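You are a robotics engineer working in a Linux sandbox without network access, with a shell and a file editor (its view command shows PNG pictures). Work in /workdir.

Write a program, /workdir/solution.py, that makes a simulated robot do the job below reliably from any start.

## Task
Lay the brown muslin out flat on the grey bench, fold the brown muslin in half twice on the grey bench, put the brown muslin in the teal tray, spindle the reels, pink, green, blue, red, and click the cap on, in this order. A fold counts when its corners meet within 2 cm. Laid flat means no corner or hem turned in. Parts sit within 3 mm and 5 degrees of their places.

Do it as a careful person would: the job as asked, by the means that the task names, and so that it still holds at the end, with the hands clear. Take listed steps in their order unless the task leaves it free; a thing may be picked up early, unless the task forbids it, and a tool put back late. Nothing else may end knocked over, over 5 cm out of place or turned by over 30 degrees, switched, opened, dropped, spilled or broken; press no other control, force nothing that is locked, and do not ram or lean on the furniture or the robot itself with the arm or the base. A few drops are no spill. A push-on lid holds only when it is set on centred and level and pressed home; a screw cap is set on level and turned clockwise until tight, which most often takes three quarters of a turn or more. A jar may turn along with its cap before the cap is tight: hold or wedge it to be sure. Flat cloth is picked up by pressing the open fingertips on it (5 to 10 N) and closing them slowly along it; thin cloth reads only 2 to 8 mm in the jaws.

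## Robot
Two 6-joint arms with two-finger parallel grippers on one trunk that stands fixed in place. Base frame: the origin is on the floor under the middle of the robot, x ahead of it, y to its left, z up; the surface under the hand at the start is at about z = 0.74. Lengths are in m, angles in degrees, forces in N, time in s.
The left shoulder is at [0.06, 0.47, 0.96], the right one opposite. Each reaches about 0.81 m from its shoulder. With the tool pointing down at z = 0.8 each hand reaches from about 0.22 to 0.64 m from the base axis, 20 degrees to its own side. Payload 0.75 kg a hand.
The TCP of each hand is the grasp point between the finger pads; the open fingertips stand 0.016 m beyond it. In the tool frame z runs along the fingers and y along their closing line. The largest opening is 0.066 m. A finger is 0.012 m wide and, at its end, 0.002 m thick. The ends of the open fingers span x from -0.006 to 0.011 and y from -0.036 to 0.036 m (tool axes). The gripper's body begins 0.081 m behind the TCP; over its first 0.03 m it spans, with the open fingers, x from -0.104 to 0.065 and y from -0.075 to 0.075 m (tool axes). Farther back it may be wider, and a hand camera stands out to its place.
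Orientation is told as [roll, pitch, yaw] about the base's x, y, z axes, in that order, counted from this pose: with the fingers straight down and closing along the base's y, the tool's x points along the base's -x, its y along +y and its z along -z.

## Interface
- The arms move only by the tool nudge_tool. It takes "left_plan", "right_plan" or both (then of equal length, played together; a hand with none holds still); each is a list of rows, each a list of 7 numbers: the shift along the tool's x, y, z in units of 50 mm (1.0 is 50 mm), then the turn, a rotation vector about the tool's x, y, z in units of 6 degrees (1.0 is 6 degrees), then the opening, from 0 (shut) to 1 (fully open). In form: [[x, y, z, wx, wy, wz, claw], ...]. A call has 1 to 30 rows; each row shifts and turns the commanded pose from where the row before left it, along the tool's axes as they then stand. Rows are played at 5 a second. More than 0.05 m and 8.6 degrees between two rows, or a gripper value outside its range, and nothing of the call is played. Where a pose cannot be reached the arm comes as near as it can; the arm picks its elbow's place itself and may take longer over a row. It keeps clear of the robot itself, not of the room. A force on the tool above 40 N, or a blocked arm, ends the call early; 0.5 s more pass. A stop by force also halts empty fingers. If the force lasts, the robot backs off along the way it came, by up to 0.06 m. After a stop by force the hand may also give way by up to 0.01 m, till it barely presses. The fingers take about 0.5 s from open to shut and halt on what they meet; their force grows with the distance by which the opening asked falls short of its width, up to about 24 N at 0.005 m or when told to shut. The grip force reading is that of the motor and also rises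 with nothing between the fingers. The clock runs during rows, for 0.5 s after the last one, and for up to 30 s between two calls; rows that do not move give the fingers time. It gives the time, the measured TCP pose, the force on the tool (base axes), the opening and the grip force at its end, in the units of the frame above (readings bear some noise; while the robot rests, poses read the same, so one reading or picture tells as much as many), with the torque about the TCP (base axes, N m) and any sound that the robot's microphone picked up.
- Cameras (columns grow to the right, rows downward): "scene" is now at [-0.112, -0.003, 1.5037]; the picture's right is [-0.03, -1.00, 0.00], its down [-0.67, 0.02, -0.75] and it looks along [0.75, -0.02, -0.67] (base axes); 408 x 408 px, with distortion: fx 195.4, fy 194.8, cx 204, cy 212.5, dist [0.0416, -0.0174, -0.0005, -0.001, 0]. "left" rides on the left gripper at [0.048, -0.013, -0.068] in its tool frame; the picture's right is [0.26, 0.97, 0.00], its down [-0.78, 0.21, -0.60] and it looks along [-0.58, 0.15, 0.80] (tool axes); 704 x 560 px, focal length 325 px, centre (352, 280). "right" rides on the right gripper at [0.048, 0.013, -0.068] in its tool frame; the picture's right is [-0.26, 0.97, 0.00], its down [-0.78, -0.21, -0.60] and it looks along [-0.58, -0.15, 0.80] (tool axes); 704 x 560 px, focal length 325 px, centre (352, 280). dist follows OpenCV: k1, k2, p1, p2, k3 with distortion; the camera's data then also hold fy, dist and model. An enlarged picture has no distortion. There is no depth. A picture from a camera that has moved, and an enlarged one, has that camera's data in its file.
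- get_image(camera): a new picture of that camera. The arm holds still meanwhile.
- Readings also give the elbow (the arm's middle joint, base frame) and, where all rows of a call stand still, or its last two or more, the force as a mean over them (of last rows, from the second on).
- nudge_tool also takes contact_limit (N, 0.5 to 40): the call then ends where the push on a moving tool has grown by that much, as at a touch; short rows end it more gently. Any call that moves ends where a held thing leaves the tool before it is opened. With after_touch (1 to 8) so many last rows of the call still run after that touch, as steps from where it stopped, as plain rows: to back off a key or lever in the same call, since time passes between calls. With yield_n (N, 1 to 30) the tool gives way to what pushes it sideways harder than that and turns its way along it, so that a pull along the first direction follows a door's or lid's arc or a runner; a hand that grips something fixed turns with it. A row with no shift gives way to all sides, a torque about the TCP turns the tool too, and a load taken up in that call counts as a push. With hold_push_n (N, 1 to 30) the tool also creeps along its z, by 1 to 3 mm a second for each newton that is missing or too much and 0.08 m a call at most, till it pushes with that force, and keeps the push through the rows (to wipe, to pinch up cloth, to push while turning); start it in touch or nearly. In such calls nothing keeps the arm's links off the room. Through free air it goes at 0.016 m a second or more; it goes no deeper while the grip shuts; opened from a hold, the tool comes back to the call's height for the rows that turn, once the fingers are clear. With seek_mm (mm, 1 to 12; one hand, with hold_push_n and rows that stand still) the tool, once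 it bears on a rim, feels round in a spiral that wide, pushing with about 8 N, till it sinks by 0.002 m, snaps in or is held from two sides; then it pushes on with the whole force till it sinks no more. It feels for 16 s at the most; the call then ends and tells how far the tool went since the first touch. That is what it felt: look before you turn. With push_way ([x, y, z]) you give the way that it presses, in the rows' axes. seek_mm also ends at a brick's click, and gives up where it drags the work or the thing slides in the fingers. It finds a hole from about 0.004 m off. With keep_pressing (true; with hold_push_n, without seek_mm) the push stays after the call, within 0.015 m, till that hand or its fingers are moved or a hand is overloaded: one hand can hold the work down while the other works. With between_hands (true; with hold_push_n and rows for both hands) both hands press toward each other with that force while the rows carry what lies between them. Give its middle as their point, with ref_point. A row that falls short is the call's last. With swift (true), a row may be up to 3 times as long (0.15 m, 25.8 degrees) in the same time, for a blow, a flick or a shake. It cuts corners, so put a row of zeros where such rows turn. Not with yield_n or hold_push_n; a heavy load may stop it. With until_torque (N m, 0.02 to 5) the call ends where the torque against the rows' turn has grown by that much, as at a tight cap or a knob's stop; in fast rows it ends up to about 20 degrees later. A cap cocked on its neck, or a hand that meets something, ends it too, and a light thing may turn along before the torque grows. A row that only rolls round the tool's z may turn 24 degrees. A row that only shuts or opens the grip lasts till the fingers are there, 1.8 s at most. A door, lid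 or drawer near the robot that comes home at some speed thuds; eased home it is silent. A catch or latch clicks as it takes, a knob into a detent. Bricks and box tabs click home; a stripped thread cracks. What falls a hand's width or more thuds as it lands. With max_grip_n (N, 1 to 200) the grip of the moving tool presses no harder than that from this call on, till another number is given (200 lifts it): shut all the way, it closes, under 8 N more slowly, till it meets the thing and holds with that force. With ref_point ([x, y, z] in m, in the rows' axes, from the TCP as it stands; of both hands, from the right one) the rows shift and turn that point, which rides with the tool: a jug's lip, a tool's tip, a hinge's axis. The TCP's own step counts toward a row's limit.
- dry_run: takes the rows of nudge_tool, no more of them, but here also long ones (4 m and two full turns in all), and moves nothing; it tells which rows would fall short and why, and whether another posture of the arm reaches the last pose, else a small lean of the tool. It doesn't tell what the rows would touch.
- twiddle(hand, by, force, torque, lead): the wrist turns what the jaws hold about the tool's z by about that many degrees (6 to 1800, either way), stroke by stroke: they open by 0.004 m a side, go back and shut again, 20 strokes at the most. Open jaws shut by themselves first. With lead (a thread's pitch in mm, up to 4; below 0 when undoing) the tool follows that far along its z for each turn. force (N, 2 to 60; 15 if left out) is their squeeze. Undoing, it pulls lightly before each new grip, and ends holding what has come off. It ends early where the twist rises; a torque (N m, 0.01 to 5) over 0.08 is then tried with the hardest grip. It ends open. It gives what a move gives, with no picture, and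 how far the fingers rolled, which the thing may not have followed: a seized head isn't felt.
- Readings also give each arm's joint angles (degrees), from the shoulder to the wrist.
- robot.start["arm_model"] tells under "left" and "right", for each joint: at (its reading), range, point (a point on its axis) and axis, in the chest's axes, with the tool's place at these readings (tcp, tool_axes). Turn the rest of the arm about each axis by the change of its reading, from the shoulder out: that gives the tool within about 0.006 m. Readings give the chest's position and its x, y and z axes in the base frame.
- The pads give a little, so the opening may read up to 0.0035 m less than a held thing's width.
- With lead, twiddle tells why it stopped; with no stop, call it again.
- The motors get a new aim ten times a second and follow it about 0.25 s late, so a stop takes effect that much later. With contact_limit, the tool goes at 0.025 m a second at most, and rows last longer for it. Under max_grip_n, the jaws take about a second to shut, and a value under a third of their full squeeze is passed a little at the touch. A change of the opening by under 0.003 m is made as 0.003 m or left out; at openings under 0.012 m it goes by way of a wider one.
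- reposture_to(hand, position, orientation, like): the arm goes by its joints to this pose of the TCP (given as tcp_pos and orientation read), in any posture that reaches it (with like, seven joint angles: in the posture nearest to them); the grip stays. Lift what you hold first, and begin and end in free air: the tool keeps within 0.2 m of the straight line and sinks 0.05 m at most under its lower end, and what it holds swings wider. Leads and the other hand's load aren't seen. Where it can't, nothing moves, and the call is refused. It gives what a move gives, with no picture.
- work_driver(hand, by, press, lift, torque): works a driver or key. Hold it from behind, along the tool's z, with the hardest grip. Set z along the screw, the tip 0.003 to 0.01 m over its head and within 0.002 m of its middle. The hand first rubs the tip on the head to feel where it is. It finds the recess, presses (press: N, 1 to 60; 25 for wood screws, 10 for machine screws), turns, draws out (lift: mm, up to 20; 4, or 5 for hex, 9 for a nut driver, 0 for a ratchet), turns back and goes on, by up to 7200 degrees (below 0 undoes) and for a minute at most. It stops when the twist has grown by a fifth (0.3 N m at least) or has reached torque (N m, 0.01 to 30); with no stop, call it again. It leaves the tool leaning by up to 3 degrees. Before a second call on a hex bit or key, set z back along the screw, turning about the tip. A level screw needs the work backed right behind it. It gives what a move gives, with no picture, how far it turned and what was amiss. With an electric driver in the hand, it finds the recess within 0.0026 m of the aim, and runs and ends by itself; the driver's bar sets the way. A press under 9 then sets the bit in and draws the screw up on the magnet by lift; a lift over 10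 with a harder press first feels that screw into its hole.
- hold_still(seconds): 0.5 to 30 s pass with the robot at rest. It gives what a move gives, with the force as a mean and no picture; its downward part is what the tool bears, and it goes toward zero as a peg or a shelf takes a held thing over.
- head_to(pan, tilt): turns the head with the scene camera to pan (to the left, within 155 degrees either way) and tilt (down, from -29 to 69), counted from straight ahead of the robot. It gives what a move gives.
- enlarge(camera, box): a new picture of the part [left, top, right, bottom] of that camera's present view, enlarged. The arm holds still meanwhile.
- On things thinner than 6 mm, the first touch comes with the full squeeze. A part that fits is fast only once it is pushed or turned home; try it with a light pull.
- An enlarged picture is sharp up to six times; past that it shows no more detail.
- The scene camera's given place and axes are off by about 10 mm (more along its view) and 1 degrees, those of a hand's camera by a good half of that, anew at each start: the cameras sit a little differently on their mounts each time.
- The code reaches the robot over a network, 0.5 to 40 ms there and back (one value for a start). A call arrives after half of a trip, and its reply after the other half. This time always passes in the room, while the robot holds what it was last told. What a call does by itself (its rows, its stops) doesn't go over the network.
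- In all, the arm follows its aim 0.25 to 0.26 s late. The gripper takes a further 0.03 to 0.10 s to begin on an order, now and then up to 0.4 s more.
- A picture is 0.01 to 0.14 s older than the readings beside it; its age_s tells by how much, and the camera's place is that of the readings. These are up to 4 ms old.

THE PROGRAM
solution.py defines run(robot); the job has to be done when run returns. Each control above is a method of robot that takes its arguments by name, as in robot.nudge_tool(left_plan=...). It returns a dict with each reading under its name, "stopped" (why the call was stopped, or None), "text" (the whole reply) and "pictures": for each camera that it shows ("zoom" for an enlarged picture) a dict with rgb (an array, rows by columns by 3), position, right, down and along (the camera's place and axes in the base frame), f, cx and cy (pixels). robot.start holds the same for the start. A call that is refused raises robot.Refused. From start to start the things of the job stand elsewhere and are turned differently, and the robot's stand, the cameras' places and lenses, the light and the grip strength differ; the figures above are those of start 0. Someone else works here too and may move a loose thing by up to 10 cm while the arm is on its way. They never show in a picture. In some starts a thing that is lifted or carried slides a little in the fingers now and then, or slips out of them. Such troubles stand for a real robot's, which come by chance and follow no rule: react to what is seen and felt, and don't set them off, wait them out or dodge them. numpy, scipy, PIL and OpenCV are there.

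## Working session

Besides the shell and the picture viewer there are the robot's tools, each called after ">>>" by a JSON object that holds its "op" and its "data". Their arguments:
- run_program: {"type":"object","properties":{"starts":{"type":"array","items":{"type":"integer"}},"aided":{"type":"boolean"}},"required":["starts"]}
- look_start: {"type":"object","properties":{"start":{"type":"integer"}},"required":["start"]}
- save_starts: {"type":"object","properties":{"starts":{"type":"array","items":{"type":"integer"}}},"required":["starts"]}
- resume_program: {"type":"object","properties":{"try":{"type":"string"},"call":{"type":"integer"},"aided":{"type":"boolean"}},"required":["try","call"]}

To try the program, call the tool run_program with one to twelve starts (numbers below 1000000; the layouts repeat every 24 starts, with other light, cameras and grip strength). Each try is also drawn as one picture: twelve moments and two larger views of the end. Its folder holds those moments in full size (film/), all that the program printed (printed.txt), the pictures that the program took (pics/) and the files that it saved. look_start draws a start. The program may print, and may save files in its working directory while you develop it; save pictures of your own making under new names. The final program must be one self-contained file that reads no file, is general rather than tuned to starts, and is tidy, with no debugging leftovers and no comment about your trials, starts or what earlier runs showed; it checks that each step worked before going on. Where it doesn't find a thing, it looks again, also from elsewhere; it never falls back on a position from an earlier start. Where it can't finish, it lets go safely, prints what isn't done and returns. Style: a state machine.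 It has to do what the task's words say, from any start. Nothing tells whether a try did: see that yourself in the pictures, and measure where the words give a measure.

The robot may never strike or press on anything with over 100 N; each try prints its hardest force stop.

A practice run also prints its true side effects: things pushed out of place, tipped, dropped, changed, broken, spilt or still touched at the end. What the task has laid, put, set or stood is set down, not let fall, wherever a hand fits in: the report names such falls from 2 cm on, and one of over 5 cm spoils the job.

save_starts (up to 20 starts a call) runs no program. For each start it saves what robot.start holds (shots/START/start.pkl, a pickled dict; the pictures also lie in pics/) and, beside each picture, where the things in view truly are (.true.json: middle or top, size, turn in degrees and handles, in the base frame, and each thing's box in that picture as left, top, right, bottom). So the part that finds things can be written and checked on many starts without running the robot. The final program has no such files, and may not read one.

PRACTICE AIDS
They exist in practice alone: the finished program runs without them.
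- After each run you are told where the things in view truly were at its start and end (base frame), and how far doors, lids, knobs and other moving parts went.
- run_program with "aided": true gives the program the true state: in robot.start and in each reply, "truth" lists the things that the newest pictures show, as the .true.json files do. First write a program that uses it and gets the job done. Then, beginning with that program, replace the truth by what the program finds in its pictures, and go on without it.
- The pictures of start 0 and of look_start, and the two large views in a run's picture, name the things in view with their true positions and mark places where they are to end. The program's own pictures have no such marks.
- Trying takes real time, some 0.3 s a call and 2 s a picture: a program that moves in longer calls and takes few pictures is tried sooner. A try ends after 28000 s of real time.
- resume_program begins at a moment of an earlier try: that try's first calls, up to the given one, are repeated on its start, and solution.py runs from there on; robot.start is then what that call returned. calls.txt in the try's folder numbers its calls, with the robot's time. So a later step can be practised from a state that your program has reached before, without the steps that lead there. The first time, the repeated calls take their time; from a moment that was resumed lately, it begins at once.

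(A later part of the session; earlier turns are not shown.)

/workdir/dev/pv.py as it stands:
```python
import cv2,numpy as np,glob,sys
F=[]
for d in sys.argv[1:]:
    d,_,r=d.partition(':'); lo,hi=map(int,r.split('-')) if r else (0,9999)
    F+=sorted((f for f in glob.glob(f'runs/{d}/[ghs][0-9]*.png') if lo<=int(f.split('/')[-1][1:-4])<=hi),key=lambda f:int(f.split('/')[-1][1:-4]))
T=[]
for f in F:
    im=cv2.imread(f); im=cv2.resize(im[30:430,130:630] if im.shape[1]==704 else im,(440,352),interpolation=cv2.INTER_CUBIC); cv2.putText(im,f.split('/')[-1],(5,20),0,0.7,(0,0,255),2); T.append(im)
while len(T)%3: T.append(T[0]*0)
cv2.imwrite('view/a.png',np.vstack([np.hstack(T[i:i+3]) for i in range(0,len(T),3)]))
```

```bash
cd /workdir; for s in 0 1 2 5 8 9 12 14 17; do echo "## $s"; awk '/checkpoint.* fold_once/{p=1} /checkpoint.* (spread|find_spindle)/{p=0} p' runs/145_start$s/log.txt | grep -vE "true|checkpoint.*gripped|tray gripped|^left|^s[0-9]" | sed -E "s/tip\[[^]]*\]//; s/F\[[^]]*\]//" | cut -c1-150; done
```

```text
## 0
== checkpoint 286 fold_once 473.9
  pressed edge [0.476, 0.297] yaw -90 [293 t483.1] left  lean0  w0.0421
  shut [295 t487.8] left  lean0  w0.002
  pressed edge [0.474, -0.03] yaw 90 [302 t493.2] right  lean9  w0.0421
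  shut [304 t498.7] right  lean9  w0.002
   lifted [-11.0, -14.0, -10.0] [-5.0, 3.0, -4.0] low [0.489, -0.035] [0.488, 0.299] top 0.961
   once [-3.0, -4.0, 3.0] [-4.0, -2.0, 0.0] low [0.293, -0.118] [0.294, 0.234] top 0.75
== checkpoint 313 fold_twice 516.5
   folded 1 [2.0, 0.0, 7.0, 3.0] 1.03
  pressed edge [0.452, 0.056] yaw 0 [323 t526.9] left  lean0  w0.0417
  shut [325 t534.1] left  lean0  w0.0016
  pleat 0.048
  ridge [0.348, 0.059] [0.005, -0.0] [338 t547.0] right  lean24  w0.0148
  shut [339 t548.1] right  lean24  w0.0031
   ridge [-2.0, -2.0, 3.0] [-4.0, -2.0, 0.0] low [0.321, -0.084] [0.34, 0.204] top 0.769
   lifted [-13.0, -2.0, -4.0] [-6.0, 3.0, -3.0] [-1.0, 4.0, 2.0] low [0.348, 0.053] [0.348, 0.053] [0.348, 0.053] top 0.956
  lifted w 0.0016 0.0031 [0.149, -0.005, 0.008]
   laid [-1.0, -4.0, -3.0] [-1.0, 1.0, -1.0] [2.0, -4.0, 0.0] low [0.304, -0.112] [0.304, -0.112] [0.304, -0.112] top 0.767
== checkpoint 351 fetch_tray 568.8
   folded 2 [4.0, -9.0, -6.0, 2.0] 1.02
== checkpoint 364 fetch_tray 587.9
   folded 2 [4.0, -7.0, -5.0, 4.0] 1.03
== checkpoint 365 move_tray_aside 587.9
  pressed on [0.329, -0.101] yaw -97 [375 t600.4] left  lean18  w0.0417
  shut [377 t608.9] left  lean18  w0.0023
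== checkpoint 385 move_tray_aside 628.5
== checkpoint 397 move_tray_aside 647.1
== checkpoint 409 move_tray_aside 661.5
## 1
== checkpoint 290 fold_once 485.0
  pressed edge [0.483, 0.281] yaw -92 [297 t494.1] left  lean0  w0.0414
  shut [299 t498.9] left  lean1  w0.0018
  pressed edge [0.472, -0.046] yaw 88 [308 t505.8] right  lean3  w0.0419
  shut [310 t514.4] right  lean4  w0.0023
   lifted [-19.0, -345.0, -1.0] [-12.0, -341.0, -2.0] low [0.49, 0.284] [0.496, 0.294] top 0.957
   once [1.0, -350.0, 5.0] [-4.0, -352.0, -2.0] low [0.287, 0.23] [0.292, 0.24] top 0.751
== checkpoint 319 fold_twice 530.6
   folded 1 [1.0, -3.0, 7.0, 8.0] 1.03
  pressed edge [0.45, 0.061] yaw 1 [325 t537.9] left  lean0  w0.0419
  shut [327 t542.5] left  lean1  w0.0023
  pleat 0.051
  ridge [0.341, 0.06] [0.006, 0.0] [340 t554.9] right  lean24  w0.0152
  shut [341 t556.4] right  lean24  w0.0039
   ridge [3.0, -281.0, 4.0] [2.0, -288.0, -2.0] low [0.322, 0.195] [0.325, 0.207] top 0.772
   lifted [-3.0, -19.0, 3.0] [-4.0, 2.0, 13.0] [2.0, -4.0, 6.0] low [0.336, 0.062] [0.336, 0.062] [0.336, 0.062] top 0.958
  lifted w 0.0023 0.0035 [0.152, 0.002, 0.005]
   laid [3.0, -2.0, -4.0] [10.0, -4.0, 0.0] [2.0, 3.0, -3.0] low [0.3, -0.109] [0.3, -0.109] [0.3, -0.109] top 0.754
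== checkpoint 353 fetch_tray 581.7
   folded 2 [4.0, -1.0, 6.0, 5.0] 1.06
== checkpoint 366 fetch_tray 600.0
   folded 2 [4.0, -1.0, 7.0, 5.0] 1.06
== checkpoint 368 stow 600.0
  pressed edge [0.454, 0.054] yaw 93 [375 t609.3] left  lean8  w0.0299
  shut [377 t621.0] left  lean8  w0.0028
   left [2.0, -2.0, -4.0] [10.0, -4.0, 0.0] [1.0, 3.0, -3.0] low [0.304, -0.101] [0.304, -0.101] [0.304, -0.101] top 0.773
  pressed edge [0.466, -0.081] yaw 94 [385 t626.2] right  lean36  w0.0334
  shut [387 t629.8] right  lean36  w0.0
  pressed edge [0.466, -0.08] yaw 94 [394 t635.6] right  lean36  w0.0336
  shut [396 t640.5] right  lean37  w0.0108
   right [2.0, -1.0, -3.0] [11.0, -4.0, 1.0] [1.0, 4.0, -1.0] low [0.306, -0.1] [0.306, -0.1] [0.306, -0.1] top 0.778
   lifted [15.0, -48.0, 28.0] [18.0, -55.0, 51.0] [4.0, 5.0, 1.0] low [0.357, -0.039] [0.357, -0.039] [0.357, -0.039] top 0.988
  lifted w 0.0028 0.0108 [-0.007, 0.141, 0.003]
   laid [34.0, -80.0, -39.0] [54.0, -88.0, -39.0] [-2.0, 15.0, -4.0] low [0.198, 0.2] [0.198, 0.2] [0.198, 0.2] top 0.785
== checkpoint 408 check_tray 661.1
   folded 2 [-4.0, -11.0, -9.0, 37.0] 1.13
== checkpoint 410 move_tray_aside 661.1
  pressed across [0.416, 0.257] yaw 2 [419 t670.7] left  lean0  w0.066
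  shut [421 t675.0] left  lean0  w0.0069
== checkpoint 429 move_tray_aside 693.1
== checkpoint 441 move_tray_aside 711.6
== checkpoint 649 fold_once 1060.5
  pressed edge [0.486, 0.28] yaw -92 [656 t1069.8] left  lean0  w0.0419
   STOP 657 stopped in row 6 (left hand): the held thing left the tool; the commanded pose is now the measured one
  shut [659 t1081.2] left  lean1  w0.0018
  pressed edge [0.477, -0.041] yaw 88 [665 t1085.3] right  lean6  w0.0414
  shut [667 t1094.6] right  lean6  w0.0023
   lifted [26.0, 349.0, -7.0] [9.0, 334.0, 0.0] low [0.469, -0.049] [0.485, -0.052] top 0.958
   once [1.0, 354.0, 5.0] [9.0, 348.0, 4.0] low [0.288, -0.111] [0.288, -0.116] top 0.76
== checkpoint 676 fold_twice 1115.6
   folded 1 [3.0, -12.0, -2.0, 7.0] 1.02
  pressed edge [0.447, 0.061] yaw -2 [683 t1123.4] left  lean0  w0.0421
  shut [685 t1128.0] left  lean1  w0.0016
  pleat 0.034
  pleat 0.052
  ridge [0.365, 0.059] [0.009, -0.0] [702 t1143.3] right  lean24  w0.0145
  shut [703 t1144.4] right  lean24  w0.0
  ridge [0.365, 0.059] [0.009, -0.0] [716 t1155.2] right  lean25  w0.0147
  shut [717 t1160.7] right  lean25  w0.003
   ridge [10.0, 302.0, 5.0] [19.0, 300.0, 4.0] low [0.351, -0.084] [0.351, -0.092] top 0.771
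   STOP 720 stopped in row 3 (right hand): the held thing left the tool; the commanded pose is now the measured one
TROUBLE fold_twice the muslin slipped out of the fingers
   HANDS 0.006
   HANDS 0.004
   HANDS 0.014
   STOP 724 stopped in row 5 (left hand): the force on the tool passed its limit at 40 N (the readings are from after the stop); the commanded pose is
   TRAVEL {'left': ([0.31, 0.5, 1.04], 0, 0, 'at', [0.459, 0.08, 0.828], -1, [43.0, 56.4, 0.0, 43.3, 3.5, 85.4, 45.7])} time_s: 1168.2
   HANDS 0.003
   STOP 726 stopped in row 5 (left hand): the force on the tool passed its limit at 40 N (the readings are from after the stop); the commanded pose is
   TRAVEL {'left': ([0.31, 0.5, 1.04], 0, 0, 'at', [0.442, 0.096, 0.825], -2, [42.9, 56.0, 0.0, 45.3, 3.7, 89.8, 45.1])} time_s: 1170.6
   REACH left -8.9 [0.442, 0.096, 0.964]
   HANDS 0.005
   STOP 728 stopped (left hand): the force on the tool passed its limit at 40 N (the readings are from after the stop); the commanded pose is now the 
   HANDS 0.011
## 2
== checkpoint 324 fold_once 543.5
  pressed edge [0.447, 0.302] yaw -92 [331 t552.5] left  lean0  w0.0422
  shut [333 t561.6] left  lean0  w0.0023
  pressed edge [0.433, -0.026] yaw 88 [340 t566.9] right  lean0  w0.042
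  shut [342 t575.9] right  lean1  w0.0021
   lifted [-19.0, -349.0, 4.0] [-24.0, -343.0, 10.0] low [0.456, 0.308] [0.458, 0.315] top 0.958
   once [-2.0, -355.0, 3.0] [-0.0, -356.0, 0.0] low [0.248, 0.287] [0.248, 0.294] top 0.75
== checkpoint 351 fold_twice 594.2
   folded 1 [2.0, -4.0, 3.0, 10.0] 1.03
  pressed edge [0.408, 0.113] yaw 0 [361 t604.1] left  lean0  w0.0418
  shut [363 t612.5] left  lean0  w0.0019
  pleat 0.01
  pleat 0.027
  ridge [0.328, 0.117] [0.003, -0.0] [379 t627.4] right  lean29  w0.0145
  shut [380 t628.5] right  lean29  w0.0019
  ridge [0.328, 0.117] [0.003, -0.0] [392 t638.8] right  lean29  w0.0147
  shut [393 t639.7] right  lean29  w0.0
  ridge [0.328, 0.117] [0.003, -0.0] [407 t652.0] right  lean29  w0.0143
  shut [408 t653.0] right  lean29  w0.0
TROUBLE fold_twice the fingers did not catch all layers
## 5
== checkpoint 231 fold_once 369.5
  pressed edge [0.44, 0.301] yaw -92 [241 t381.0] left  lean0  w0.0422
  shut [243 t390.4] left  lean0  w0.0023
  pressed edge [0.429, -0.025] yaw 88 [252 t397.1] right  lean0  w0.0418
  shut [254 t401.9] right  lean0  w0.0019
   lifted [-0.0, -2.0, 3.0] [25.0, -20.0, 3.0] low [0.434, -0.038] [0.441, 0.312] top 0.958
   once [4.0, -4.0, -2.0] [-3.0, -1.0, -3.0] low [0.244, -0.07] [0.249, 0.282] top 0.749
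== checkpoint 263 fold_twice 418.8
   folded 1 [5.0, 1.0, 1.0, 6.0] 1.02
  pressed edge [0.407, 0.107] yaw 0 [271 t427.2] left  lean0  w0.0416
  shut [273 t435.8] left  lean0  w0.0076
  pleat 0.037
  pleat 0.053
  ridge [0.32, 0.099] [0.006, 0.0] [291 t451.7] right  lean25  w0.0147
  shut [292 t452.8] right  lean25  w0.0013
  ridge [0.32, 0.099] [0.006, 0.0] [306 t464.7] right  lean25  w0.0151
  shut [307 t465.9] right  lean25  w0.0
  ridge [0.32, 0.099] [0.006, 0.0] [320 t477.1] right  lean26  w0.0153
  shut [321 t482.6] right  lean26  w0.0013
TROUBLE fold_twice the fingers did not catch all layers
## 8
== checkpoint 615 fold_once 1023.8
  pressed edge [0.447, 0.278] yaw -94 [621 t1032.2] left  lean0  w0.0417
  shut [623 t1036.5] left  lean0  w0.0019
  pressed edge [0.422, -0.047] yaw 86 [632 t1043.2] right  lean0  w0.042
  shut [634 t1047.9] right  lean0  w0.0019
   lifted [4.0, -6.0, -5.0] [29.0, -5.0, -4.0] low [0.424, -0.055] [0.433, 0.289] top 0.957
   once [1.0, -7.0, -1.0] [-2.0, 1.0, -13.0] low [0.243, -0.063] [0.248, 0.285] top 0.756
== checkpoint 643 fold_twice 1070.1
   folded 1 [5.0, -4.0, -1.0, 5.0] 1.02
  pressed edge [0.404, 0.108] yaw -1 [653 t1080.2] left  lean0  w0.0418
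  shut [655 t1085.1] left  lean0  w0.0019
  pleat 0.037
  pleat 0.054
  ridge [0.319, 0.104] [0.008, -0.0] [671 t1099.8] right  lean27  w0.0155
  shut [672 t1101.1] right  lean27  w0.0124
   ridge [-1.0, -7.0, -1.0] [-3.0, 1.0, -13.0] low [0.31, -0.039] [0.304, 0.249] top 0.766
   lifted [-15.0, -19.0, 5.0] [-11.0, -20.0, 13.0] [-10.0, -19.0, 4.0] low [0.322, 0.123] [0.322, 0.123] [0.322, 0.123] top 0.953
  lifted w 0.0019 0.0124 [0.152, 0.004, -0.001]
   laid [-29.0, 210.0, -65.0] [16.0, -12.0, 0.0] [-36.0, 168.0, -53.0] low [0.235, -0.051] [0.235, -0.051] [0.235, -0.051] top 0.769
== checkpoint 684 fetch_tray 1122.0
   folded 2 [0.0, -2.0, 12.0, 73.0] 1.25
== checkpoint 685 move_tray_aside 1122.0
## 9
== checkpoint 300 fold_once 499.6
  pressed edge [0.443, 0.288] yaw -93 [308 t509.8] left  lean0  w0.0418
  shut [310 t519.2] left  lean0  w0.002
  pressed edge [0.427, -0.036] yaw 87 [317 t524.7] right  lean0  w0.0416
  shut [319 t529.9] right  lean0  w0.002
   lifted [22.0, 6.0, 1.0] [10.0, 13.0, 0.0] low [0.447, 0.297] [0.429, -0.052] top 0.962
   once [2.0, 11.0, -4.0] [0.0, 4.0, -3.0] low [0.246, 0.278] [0.247, -0.073] top 0.752
== checkpoint 328 fold_twice 546.8
   folded 1 [2.0, -4.0, 4.0, 6.0] 1.02
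  pressed edge [0.405, 0.107] yaw -1 [337 t556.1] left  lean0  w0.0418
  shut [339 t560.2] left  lean0  w0.0024
  pleat 0.052
  ridge [0.295, 0.108] [0.006, -0.0] [351 t572.1] right  lean26  w0.0152
  shut [352 t577.7] right  lean26  w0.0037
   ridge [3.0, 22.0, -5.0] [1.0, -0.0, -3.0] low [0.276, 0.231] [0.278, -0.036] top 0.772
   lifted [-3.0, 5.0, -5.0] [-6.0, 21.0, 17.0] [3.0, 6.0, -3.0] low [0.283, 0.1] [0.283, 0.1] [0.283, 0.1] top 0.963
  lifted w 0.0024 0.0035 [0.152, -0.006, -0.001]
   laid [-5.0, -7.0, 1.0] [14.0, -9.0, 7.0] [-5.0, 3.0, 0.0] low [0.26, -0.067] [0.26, -0.067] [0.26, -0.067] top 0.759
== checkpoint 364 fetch_tray 599.5
   folded 2 [5.0, -4.0, 1.0, 7.0] 1.06
== checkpoint 378 fetch_tray 618.6
   folded 2 [5.0, -3.0, 2.0, 6.0] 1.06
== checkpoint 380 stow 618.6
  pressed edge [0.408, 0.095] yaw 94 [389 t630.0] left  lean10  w0.029
  shut [391 t633.9] left  lean10  w0.0029
   left [-5.0, -7.0, 1.0] [13.0, -9.0, 7.0] [-4.0, 2.0, 1.0] low [0.262, -0.062] [0.262, -0.062] [0.262, -0.062] top 0.772
  pressed edge [0.425, -0.041] yaw 94 [400 t640.2] right  lean36  w0.0332
  shut [402 t649.3] right  lean37  w0.0026
   right [-5.0, -6.0, 1.0] [18.0, -10.0, 7.0] [-4.0, 3.0, 1.0] low [0.265, -0.06] [0.265, -0.06] [0.265, -0.06] top 0.776
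   lifted [-4.0, -7.0, -4.0] [-14.0, -11.0, 27.0] [-5.0, 0.0, -3.0] low [0.34, -0.051] [0.34, -0.051] [0.34, -0.051] top 0.987
  lifted w 0.0029 0.0026 [-0.011, 0.134, -0.001]
   laid [-3.0, -11.0, 0.0] [21.0, -15.0, 8.0] [-4.0, 4.0, 0.0] low [0.24, 0.15] [0.24, 0.15] [0.24, 0.15] top 0.774
== checkpoint 414 check_tray 680.5
   folded 2 [5.0, -22.0, 1.0, 8.0] 1.05
== checkpoint 416 move_tray_aside 680.5
   STOP 426 stopped in row 4 (left hand): the force on the tool passed its limit at 46 N (the readings are from after the stop); the commanded pose is
  pressed across [0.259, 0.318] yaw -67 [427 t693.7] left  lean1  w0.0539
  shut [429 t698.9] left  lean0  w0.0024
== checkpoint 438 move_tray_aside 731.3
== checkpoint 449 move_tray_aside 748.8
## 12
== checkpoint 502 fold_once 810.5
  pressed edge [0.431, 0.274] yaw -92 [510 t820.4] left  lean0  w0.0419
  shut [512 t824.9] left  lean0  w0.0019
  pressed edge [0.42, -0.052] yaw 88 [519 t830.0] right  lean0  w0.0414
  shut [521 t834.7] right  lean0  w0.0019
   lifted [-2.0, 9.0, -1.0] [-17.0, 0.0, -14.0] low [0.436, 0.282] [0.433, -0.061] top 0.958
   once [-1.0, 3.0, 2.0] [-6.0, 4.0, 2.0] low [0.242, 0.285] [0.245, -0.07] top 0.754
== checkpoint 530 fold_twice 856.1
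   folded 1 [7.0, -7.0, 4.0, 6.0] 1.02
  pressed edge [0.401, 0.109] yaw 0 [539 t865.2] left  lean0  w0.0419
  shut [541 t870.2] left  lean0  w0.0018
  pleat 0.054
  ridge [0.289, 0.103] [0.007, -0.0] [555 t883.8] right  lean25  w0.0147
  shut [556 t885.3] right  lean25  w0.0034
   ridge [-2.0, 3.0, 2.0] [-6.0, 5.0, 2.0] low [0.274, 0.247] [0.28, -0.045] top 0.77
   lifted [-12.0, 5.0, 0.0] [-10.0, 3.0, 3.0] [-9.0, -8.0, 6.0] low [0.29, 0.111] [0.29, 0.111] [0.29, 0.111] top 0.958
  lifted w 0.0018 0.0034 [0.153, 0.002, 0.001]
   laid [-3.0, -7.0, 3.0] [-1.0, -3.0, 2.0] [5.0, -7.0, -4.0] low [0.25, -0.067] [0.25, -0.067] [0.25, -0.067] top 0.757
== checkpoint 568 fetch_tray 904.9
   folded 2 [8.0, -13.0, 3.0, 4.0] 1.03
== checkpoint 580 fetch_tray 922.3
   folded 2 [8.0, -12.0, 3.0, 4.0] 1.04
== checkpoint 582 stow 922.3
  pressed edge [0.4, 0.091] yaw 97 [592 t934.0] left  lean10  w0.0294
  shut [594 t942.4] left  lean10  w0.0022
   left [9.0, -2.0, 0.0] [-1.0, 0.0, 1.0] [4.0, -7.0, -6.0] low [0.256, -0.058] [0.256, -0.058] [0.256, -0.058] top 0.777
   HANDS 0.02
   HANDS 0.002
  pressed edge [0.397, -0.031] yaw 97 [603 t948.3] right  lean37  w0.0334
   HANDS 0.014
  shut [605 t952.4] right  lean37  w0.0062
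   right [13.0, -5.0, 0.0] [-2.0, -1.0, 2.0] [3.0, -8.0, -5.0] low [0.261, -0.06] [0.261, -0.06] [0.261, -0.06] top 0.787
   HANDS 0.018
   lifted [-2.0, -4.0, 17.0] [-3.0, -3.0, 3.0] [9.0, -7.0, 4.0] low [0.282, -0.065] [0.282, -0.065] [0.282, -0.065] top 1.011
  lifted w 0.0022 0.0029 [0.006, 0.119, -0.003]
   HANDS 0.019
   HANDS 0.013
   laid [10.0, 3.0, -1.0] [-5.0, 17.0, -1.0] [3.0, -5.0, -7.0] low [0.261, 0.133] [0.261, 0.133] [0.261, 0.133] top 0.774
== checkpoint 617 check_tray 972.9
   folded 2 [2.0, -6.0, -10.0, -2.0] 1.02
== checkpoint 619 move_tray_back 972.9
== checkpoint 630 move_tray_back 987.2
home [[0.409, 0.19, 0.752], [0.394, 0.204, 0.752], [0.399, 0.188, 0.753], [0.403, 0.184, 0.746]]
## 14
== checkpoint 266 fold_once 428.1
  pressed edge [0.486, 0.287] yaw -92 [272 t436.7] left  lean0  w0.042
  shut [274 t441.2] left  lean0  w0.0018
  pressed edge [0.477, -0.041] yaw 88 [282 t447.2] right  lean6  w0.0419
  shut [284 t455.8] right  lean6  w0.0023
   lifted [16.0, 348.0, -1.0] [18.0, 342.0, 2.0] low [0.476, -0.044] [0.476, -0.055] top 0.959
   once [-3.0, 357.0, 0.0] [-5.0, 345.0, 1.0] low [0.301, -0.117] [0.299, -0.121] top 0.751
== checkpoint 293 fold_twice 472.8
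   folded 1 [1.0, -2.0, 5.0, 8.0] 1.03
  pressed edge [0.456, 0.06] yaw 1 [299 t479.9] left  lean0  w0.0416
  shut [301 t485.8] left  lean0  w0.0025
  pleat 0.052
  ridge [0.349, 0.059] [0.003, 0.0] [313 t497.6] right  lean24  w0.015
  shut [314 t503.1] right  lean24  w0.007
   ridge [-10.0, 291.0, 0.0] [-10.0, 276.0, -1.0] low [0.338, -0.088] [0.337, -0.09] top 0.769
   lifted [-1.0, 14.0, -5.0] [4.0, -1.0, -2.0] [-2.0, 13.0, 12.0] low [0.336, 0.05] [0.336, 0.05] [0.336, 0.05] top 0.964
  lifted w 0.0025 0.0031 [0.153, 0.003, 0.001]
   laid [-6.0, -1.0, 1.0] [-3.0, 3.0, 0.0] [7.0, -4.0, 2.0] low [0.309, -0.108] [0.309, -0.108] [0.309, -0.108] top 0.751
== checkpoint 326 fetch_tray 523.5
   folded 2 [5.0, -2.0, 6.0, 1.0] 1.05
== checkpoint 338 fetch_tray 541.3
   folded 2 [5.0, -2.0, 7.0, 1.0] 1.05
== checkpoint 340 stow 541.3
  pressed edge [0.458, 0.05] yaw 94 [347 t550.8] left  lean7  w0.0297
  shut [349 t554.9] left  lean7  w0.0024
   left [-6.0, 5.0, 1.0] [-2.0, 4.0, 1.0] [9.0, 3.0, 3.0] low [0.312, -0.098] [0.312, -0.098] [0.312, -0.098] top 0.779
  pressed edge [0.47, -0.077] yaw 96 [357 t560.3] right  lean36  w0.0338
  shut [359 t565.8] right  lean37  w0.0031
   right [-6.0, 4.0, 1.0] [-3.0, 4.0, 0.0] [9.0, 3.0, 3.0] low [0.325, -0.103] [0.325, -0.103] [0.325, -0.103] top 0.781
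   lifted [-11.0, 10.0, -3.0] [-1.0, 3.0, -1.0] [-13.0, 13.0, 13.0] low [0.38, -0.104] [0.38, -0.104] [0.38, -0.104] top 0.993
  lifted w 0.0024 0.0031 [-0.012, 0.133, -0.003]
   laid [-7.0, 6.0, 2.0] [-3.0, 2.0, 0.0] [3.0, 6.0, 4.0] low [0.262, 0.104] [0.262, 0.104] [0.262, 0.104] top 0.766
== checkpoint 371 check_tray 586.1
   folded 2 [8.0, -13.0, 1.0, 8.0] 1.02
== checkpoint 373 move_tray_back 586.1
== checkpoint 383 move_tray_back 600.1
home [[0.258, 0.233, 0.748], [0.26, 0.227, 0.746], [0.262, 0.225, 0.746], [0.267, 0.228, 0.749]]
## 17
== checkpoint 179 fold_once 300.4
  pressed edge [0.481, 0.285] yaw -92 [187 t310.4] left  lean0  w0.0421
  shut [189 t315.0] left  lean0  w0.002
  pressed edge [0.469, -0.043] yaw 88 [198 t321.9] right  lean6  w0.0421
  shut [200 t325.8] right  lean6  w0.002
   lifted [12.0, 343.0, -7.0] [16.0, 354.0, -5.0] low [0.473, -0.052] [0.468, -0.061] top 0.961
   once [0.0, 354.0, 0.0] [3.0, 355.0, 0.0] low [0.289, -0.117] [0.284, -0.118] top 0.747
== checkpoint 209 fold_twice 342.5
   folded 1 [5.0, -0.0, 3.0, 3.0] 1.01
  pressed edge [0.449, 0.059] yaw 0 [219 t352.7] left  lean1  w0.0413
  shut [221 t361.8] left  lean0  w0.0031
  pleat 0.045
  pleat 0.065
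  ridge [0.36, 0.055] [0.011, -0.0] [236 t375.5] right  lean24  w0.0144
  shut [237 t376.7] right  lean24  w0.0
  ridge [0.36, 0.055] [0.011, -0.0] [246 t384.3] right  lean24  w0.0148
  shut [247 t385.2] right  lean24  w0.0
  ridge [0.36, 0.055] [0.011, -0.0] [258 t394.5] right  lean24  w0.0148
  shut [259 t395.4] right  lean24  w0.0016
TROUBLE fold_twice the fingers did not catch all layers
== checkpoint 586 fold_once 938.4
  pressed edge [0.471, 0.278] yaw -89 [593 t947.2] left  lean0  w0.0417
  shut [595 t951.9] left  lean0  w0.002
  pressed edge [0.476, -0.044] yaw 91 [603 t958.1] right  lean6  w0.0417
  shut [605 t962.9] right  lean6  w0.002
   lifted [-11.0, -1.0, -1.0] [-7.0, -3.0, 0.0] low [0.477, 0.289] [0.489, -0.054] top 0.966
   once [1.0, -3.0, 5.0] [-4.0, 2.0, 2.0] low [0.285, 0.239] [0.293, -0.117] top 0.755
== checkpoint 614 fold_twice 980.1
   folded 1 [5.0, -7.0, 2.0, 1.0] 1.01
  pressed edge [0.446, 0.062] yaw 0 [624 t989.9] left  lean0  w0.0421
  shut [626 t998.6] left  lean0  w0.0031
  pleat 0.053
  ridge [0.339, 0.06] [0.005, 0.0] [640 t1012.0] right  lean24  w0.0148
  shut [641 t1013.2] right  lean24  w0.0031
   ridge [2.0, -3.0, 6.0] [-3.0, 3.0, 1.0] low [0.318, 0.203] [0.324, -0.087] top 0.77
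   lifted [-2.0, 15.0, 3.0] [-2.0, 6.0, 0.0] [-1.0, -2.0, 3.0] low [0.329, 0.059] [0.329, 0.059] [0.329, 0.059] top 0.96
  lifted w 0.0031 0.0031 [0.152, 0.0, 0.005]
   laid [3.0, -2.0, 5.0] [-1.0, -2.0, 1.0] [4.0, -2.0, -2.0] low [0.296, -0.107] [0.296, -0.107] [0.296, -0.107] top 0.752
== checkpoint 653 fetch_tray 1037.7
   folded 2 [4.0, -1.0, 7.0, 2.0] 1.03
== checkpoint 666 fetch_tray 1056.2
   folded 2 [4.0, -1.0, 7.0, 2.0] 1.03
== checkpoint 677 fetch_tray 1068.3
   folded 2 [4.0, -1.0, 7.0, 2.0] 1.03
== checkpoint 679 stow 1068.3
  pressed edge [0.449, 0.051] yaw 93 [687 t1078.4] left  lean8  w0.0296
  shut [689 t1081.7] left  lean8  w0.0027
   left [2.0, -1.0, 5.0] [-1.0, -2.0, 1.0] [3.0, -2.0, -2.0] low [0.299, -0.101] [0.299, -0.101] [0.299, -0.101] top 0.771
  pressed edge [0.463, -0.081] yaw 94 [699 t1088.7] right  lean36  w0.0331
  shut [701 t1092.3] right  lean37  w0.0031
   right [3.0, -2.0, 4.0] [-1.0, -2.0, 0.0] [3.0, -2.0, -2.0] low [0.309, -0.106] [0.309, -0.106] [0.309, -0.106] top 0.774
   lifted [-13.0, -3.0, 4.0] [-5.0, -0.0, -1.0] [4.0, 4.0, 1.0] low [0.373, -0.092] [0.373, -0.092] [0.373, -0.092] top 0.991
  lifted w 0.0027 0.0027 [-0.017, 0.135, 0.008]
   laid [-0.0, 2.0, 5.0] [-2.0, 1.0, 1.0] [1.0, 0.0, -1.0] low [0.238, 0.114] [0.238, 0.114] [0.238, 0.114] top 0.76
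== checkpoint 713 check_tray 1112.8
   folded 2 [1.0, -7.0, 5.0, 5.0] 1.02
== checkpoint 715 move_tray_back 1112.8
== checkpoint 727 move_tray_back 1128.1
home [[0.39, 0.18, 0.753], [0.389, 0.179, 0.748], [0.39, 0.179, 0.747], [0.392, 0.179, 0.746]]
```

```bash
cd /workdir; python dev/pv.py 145_start17:209-237 145_start5:271-292; cp view/a.png view/b.png; python dev/pv.py 145_start2:361-380 145_start8:655-685
```

```text
(no output)
```

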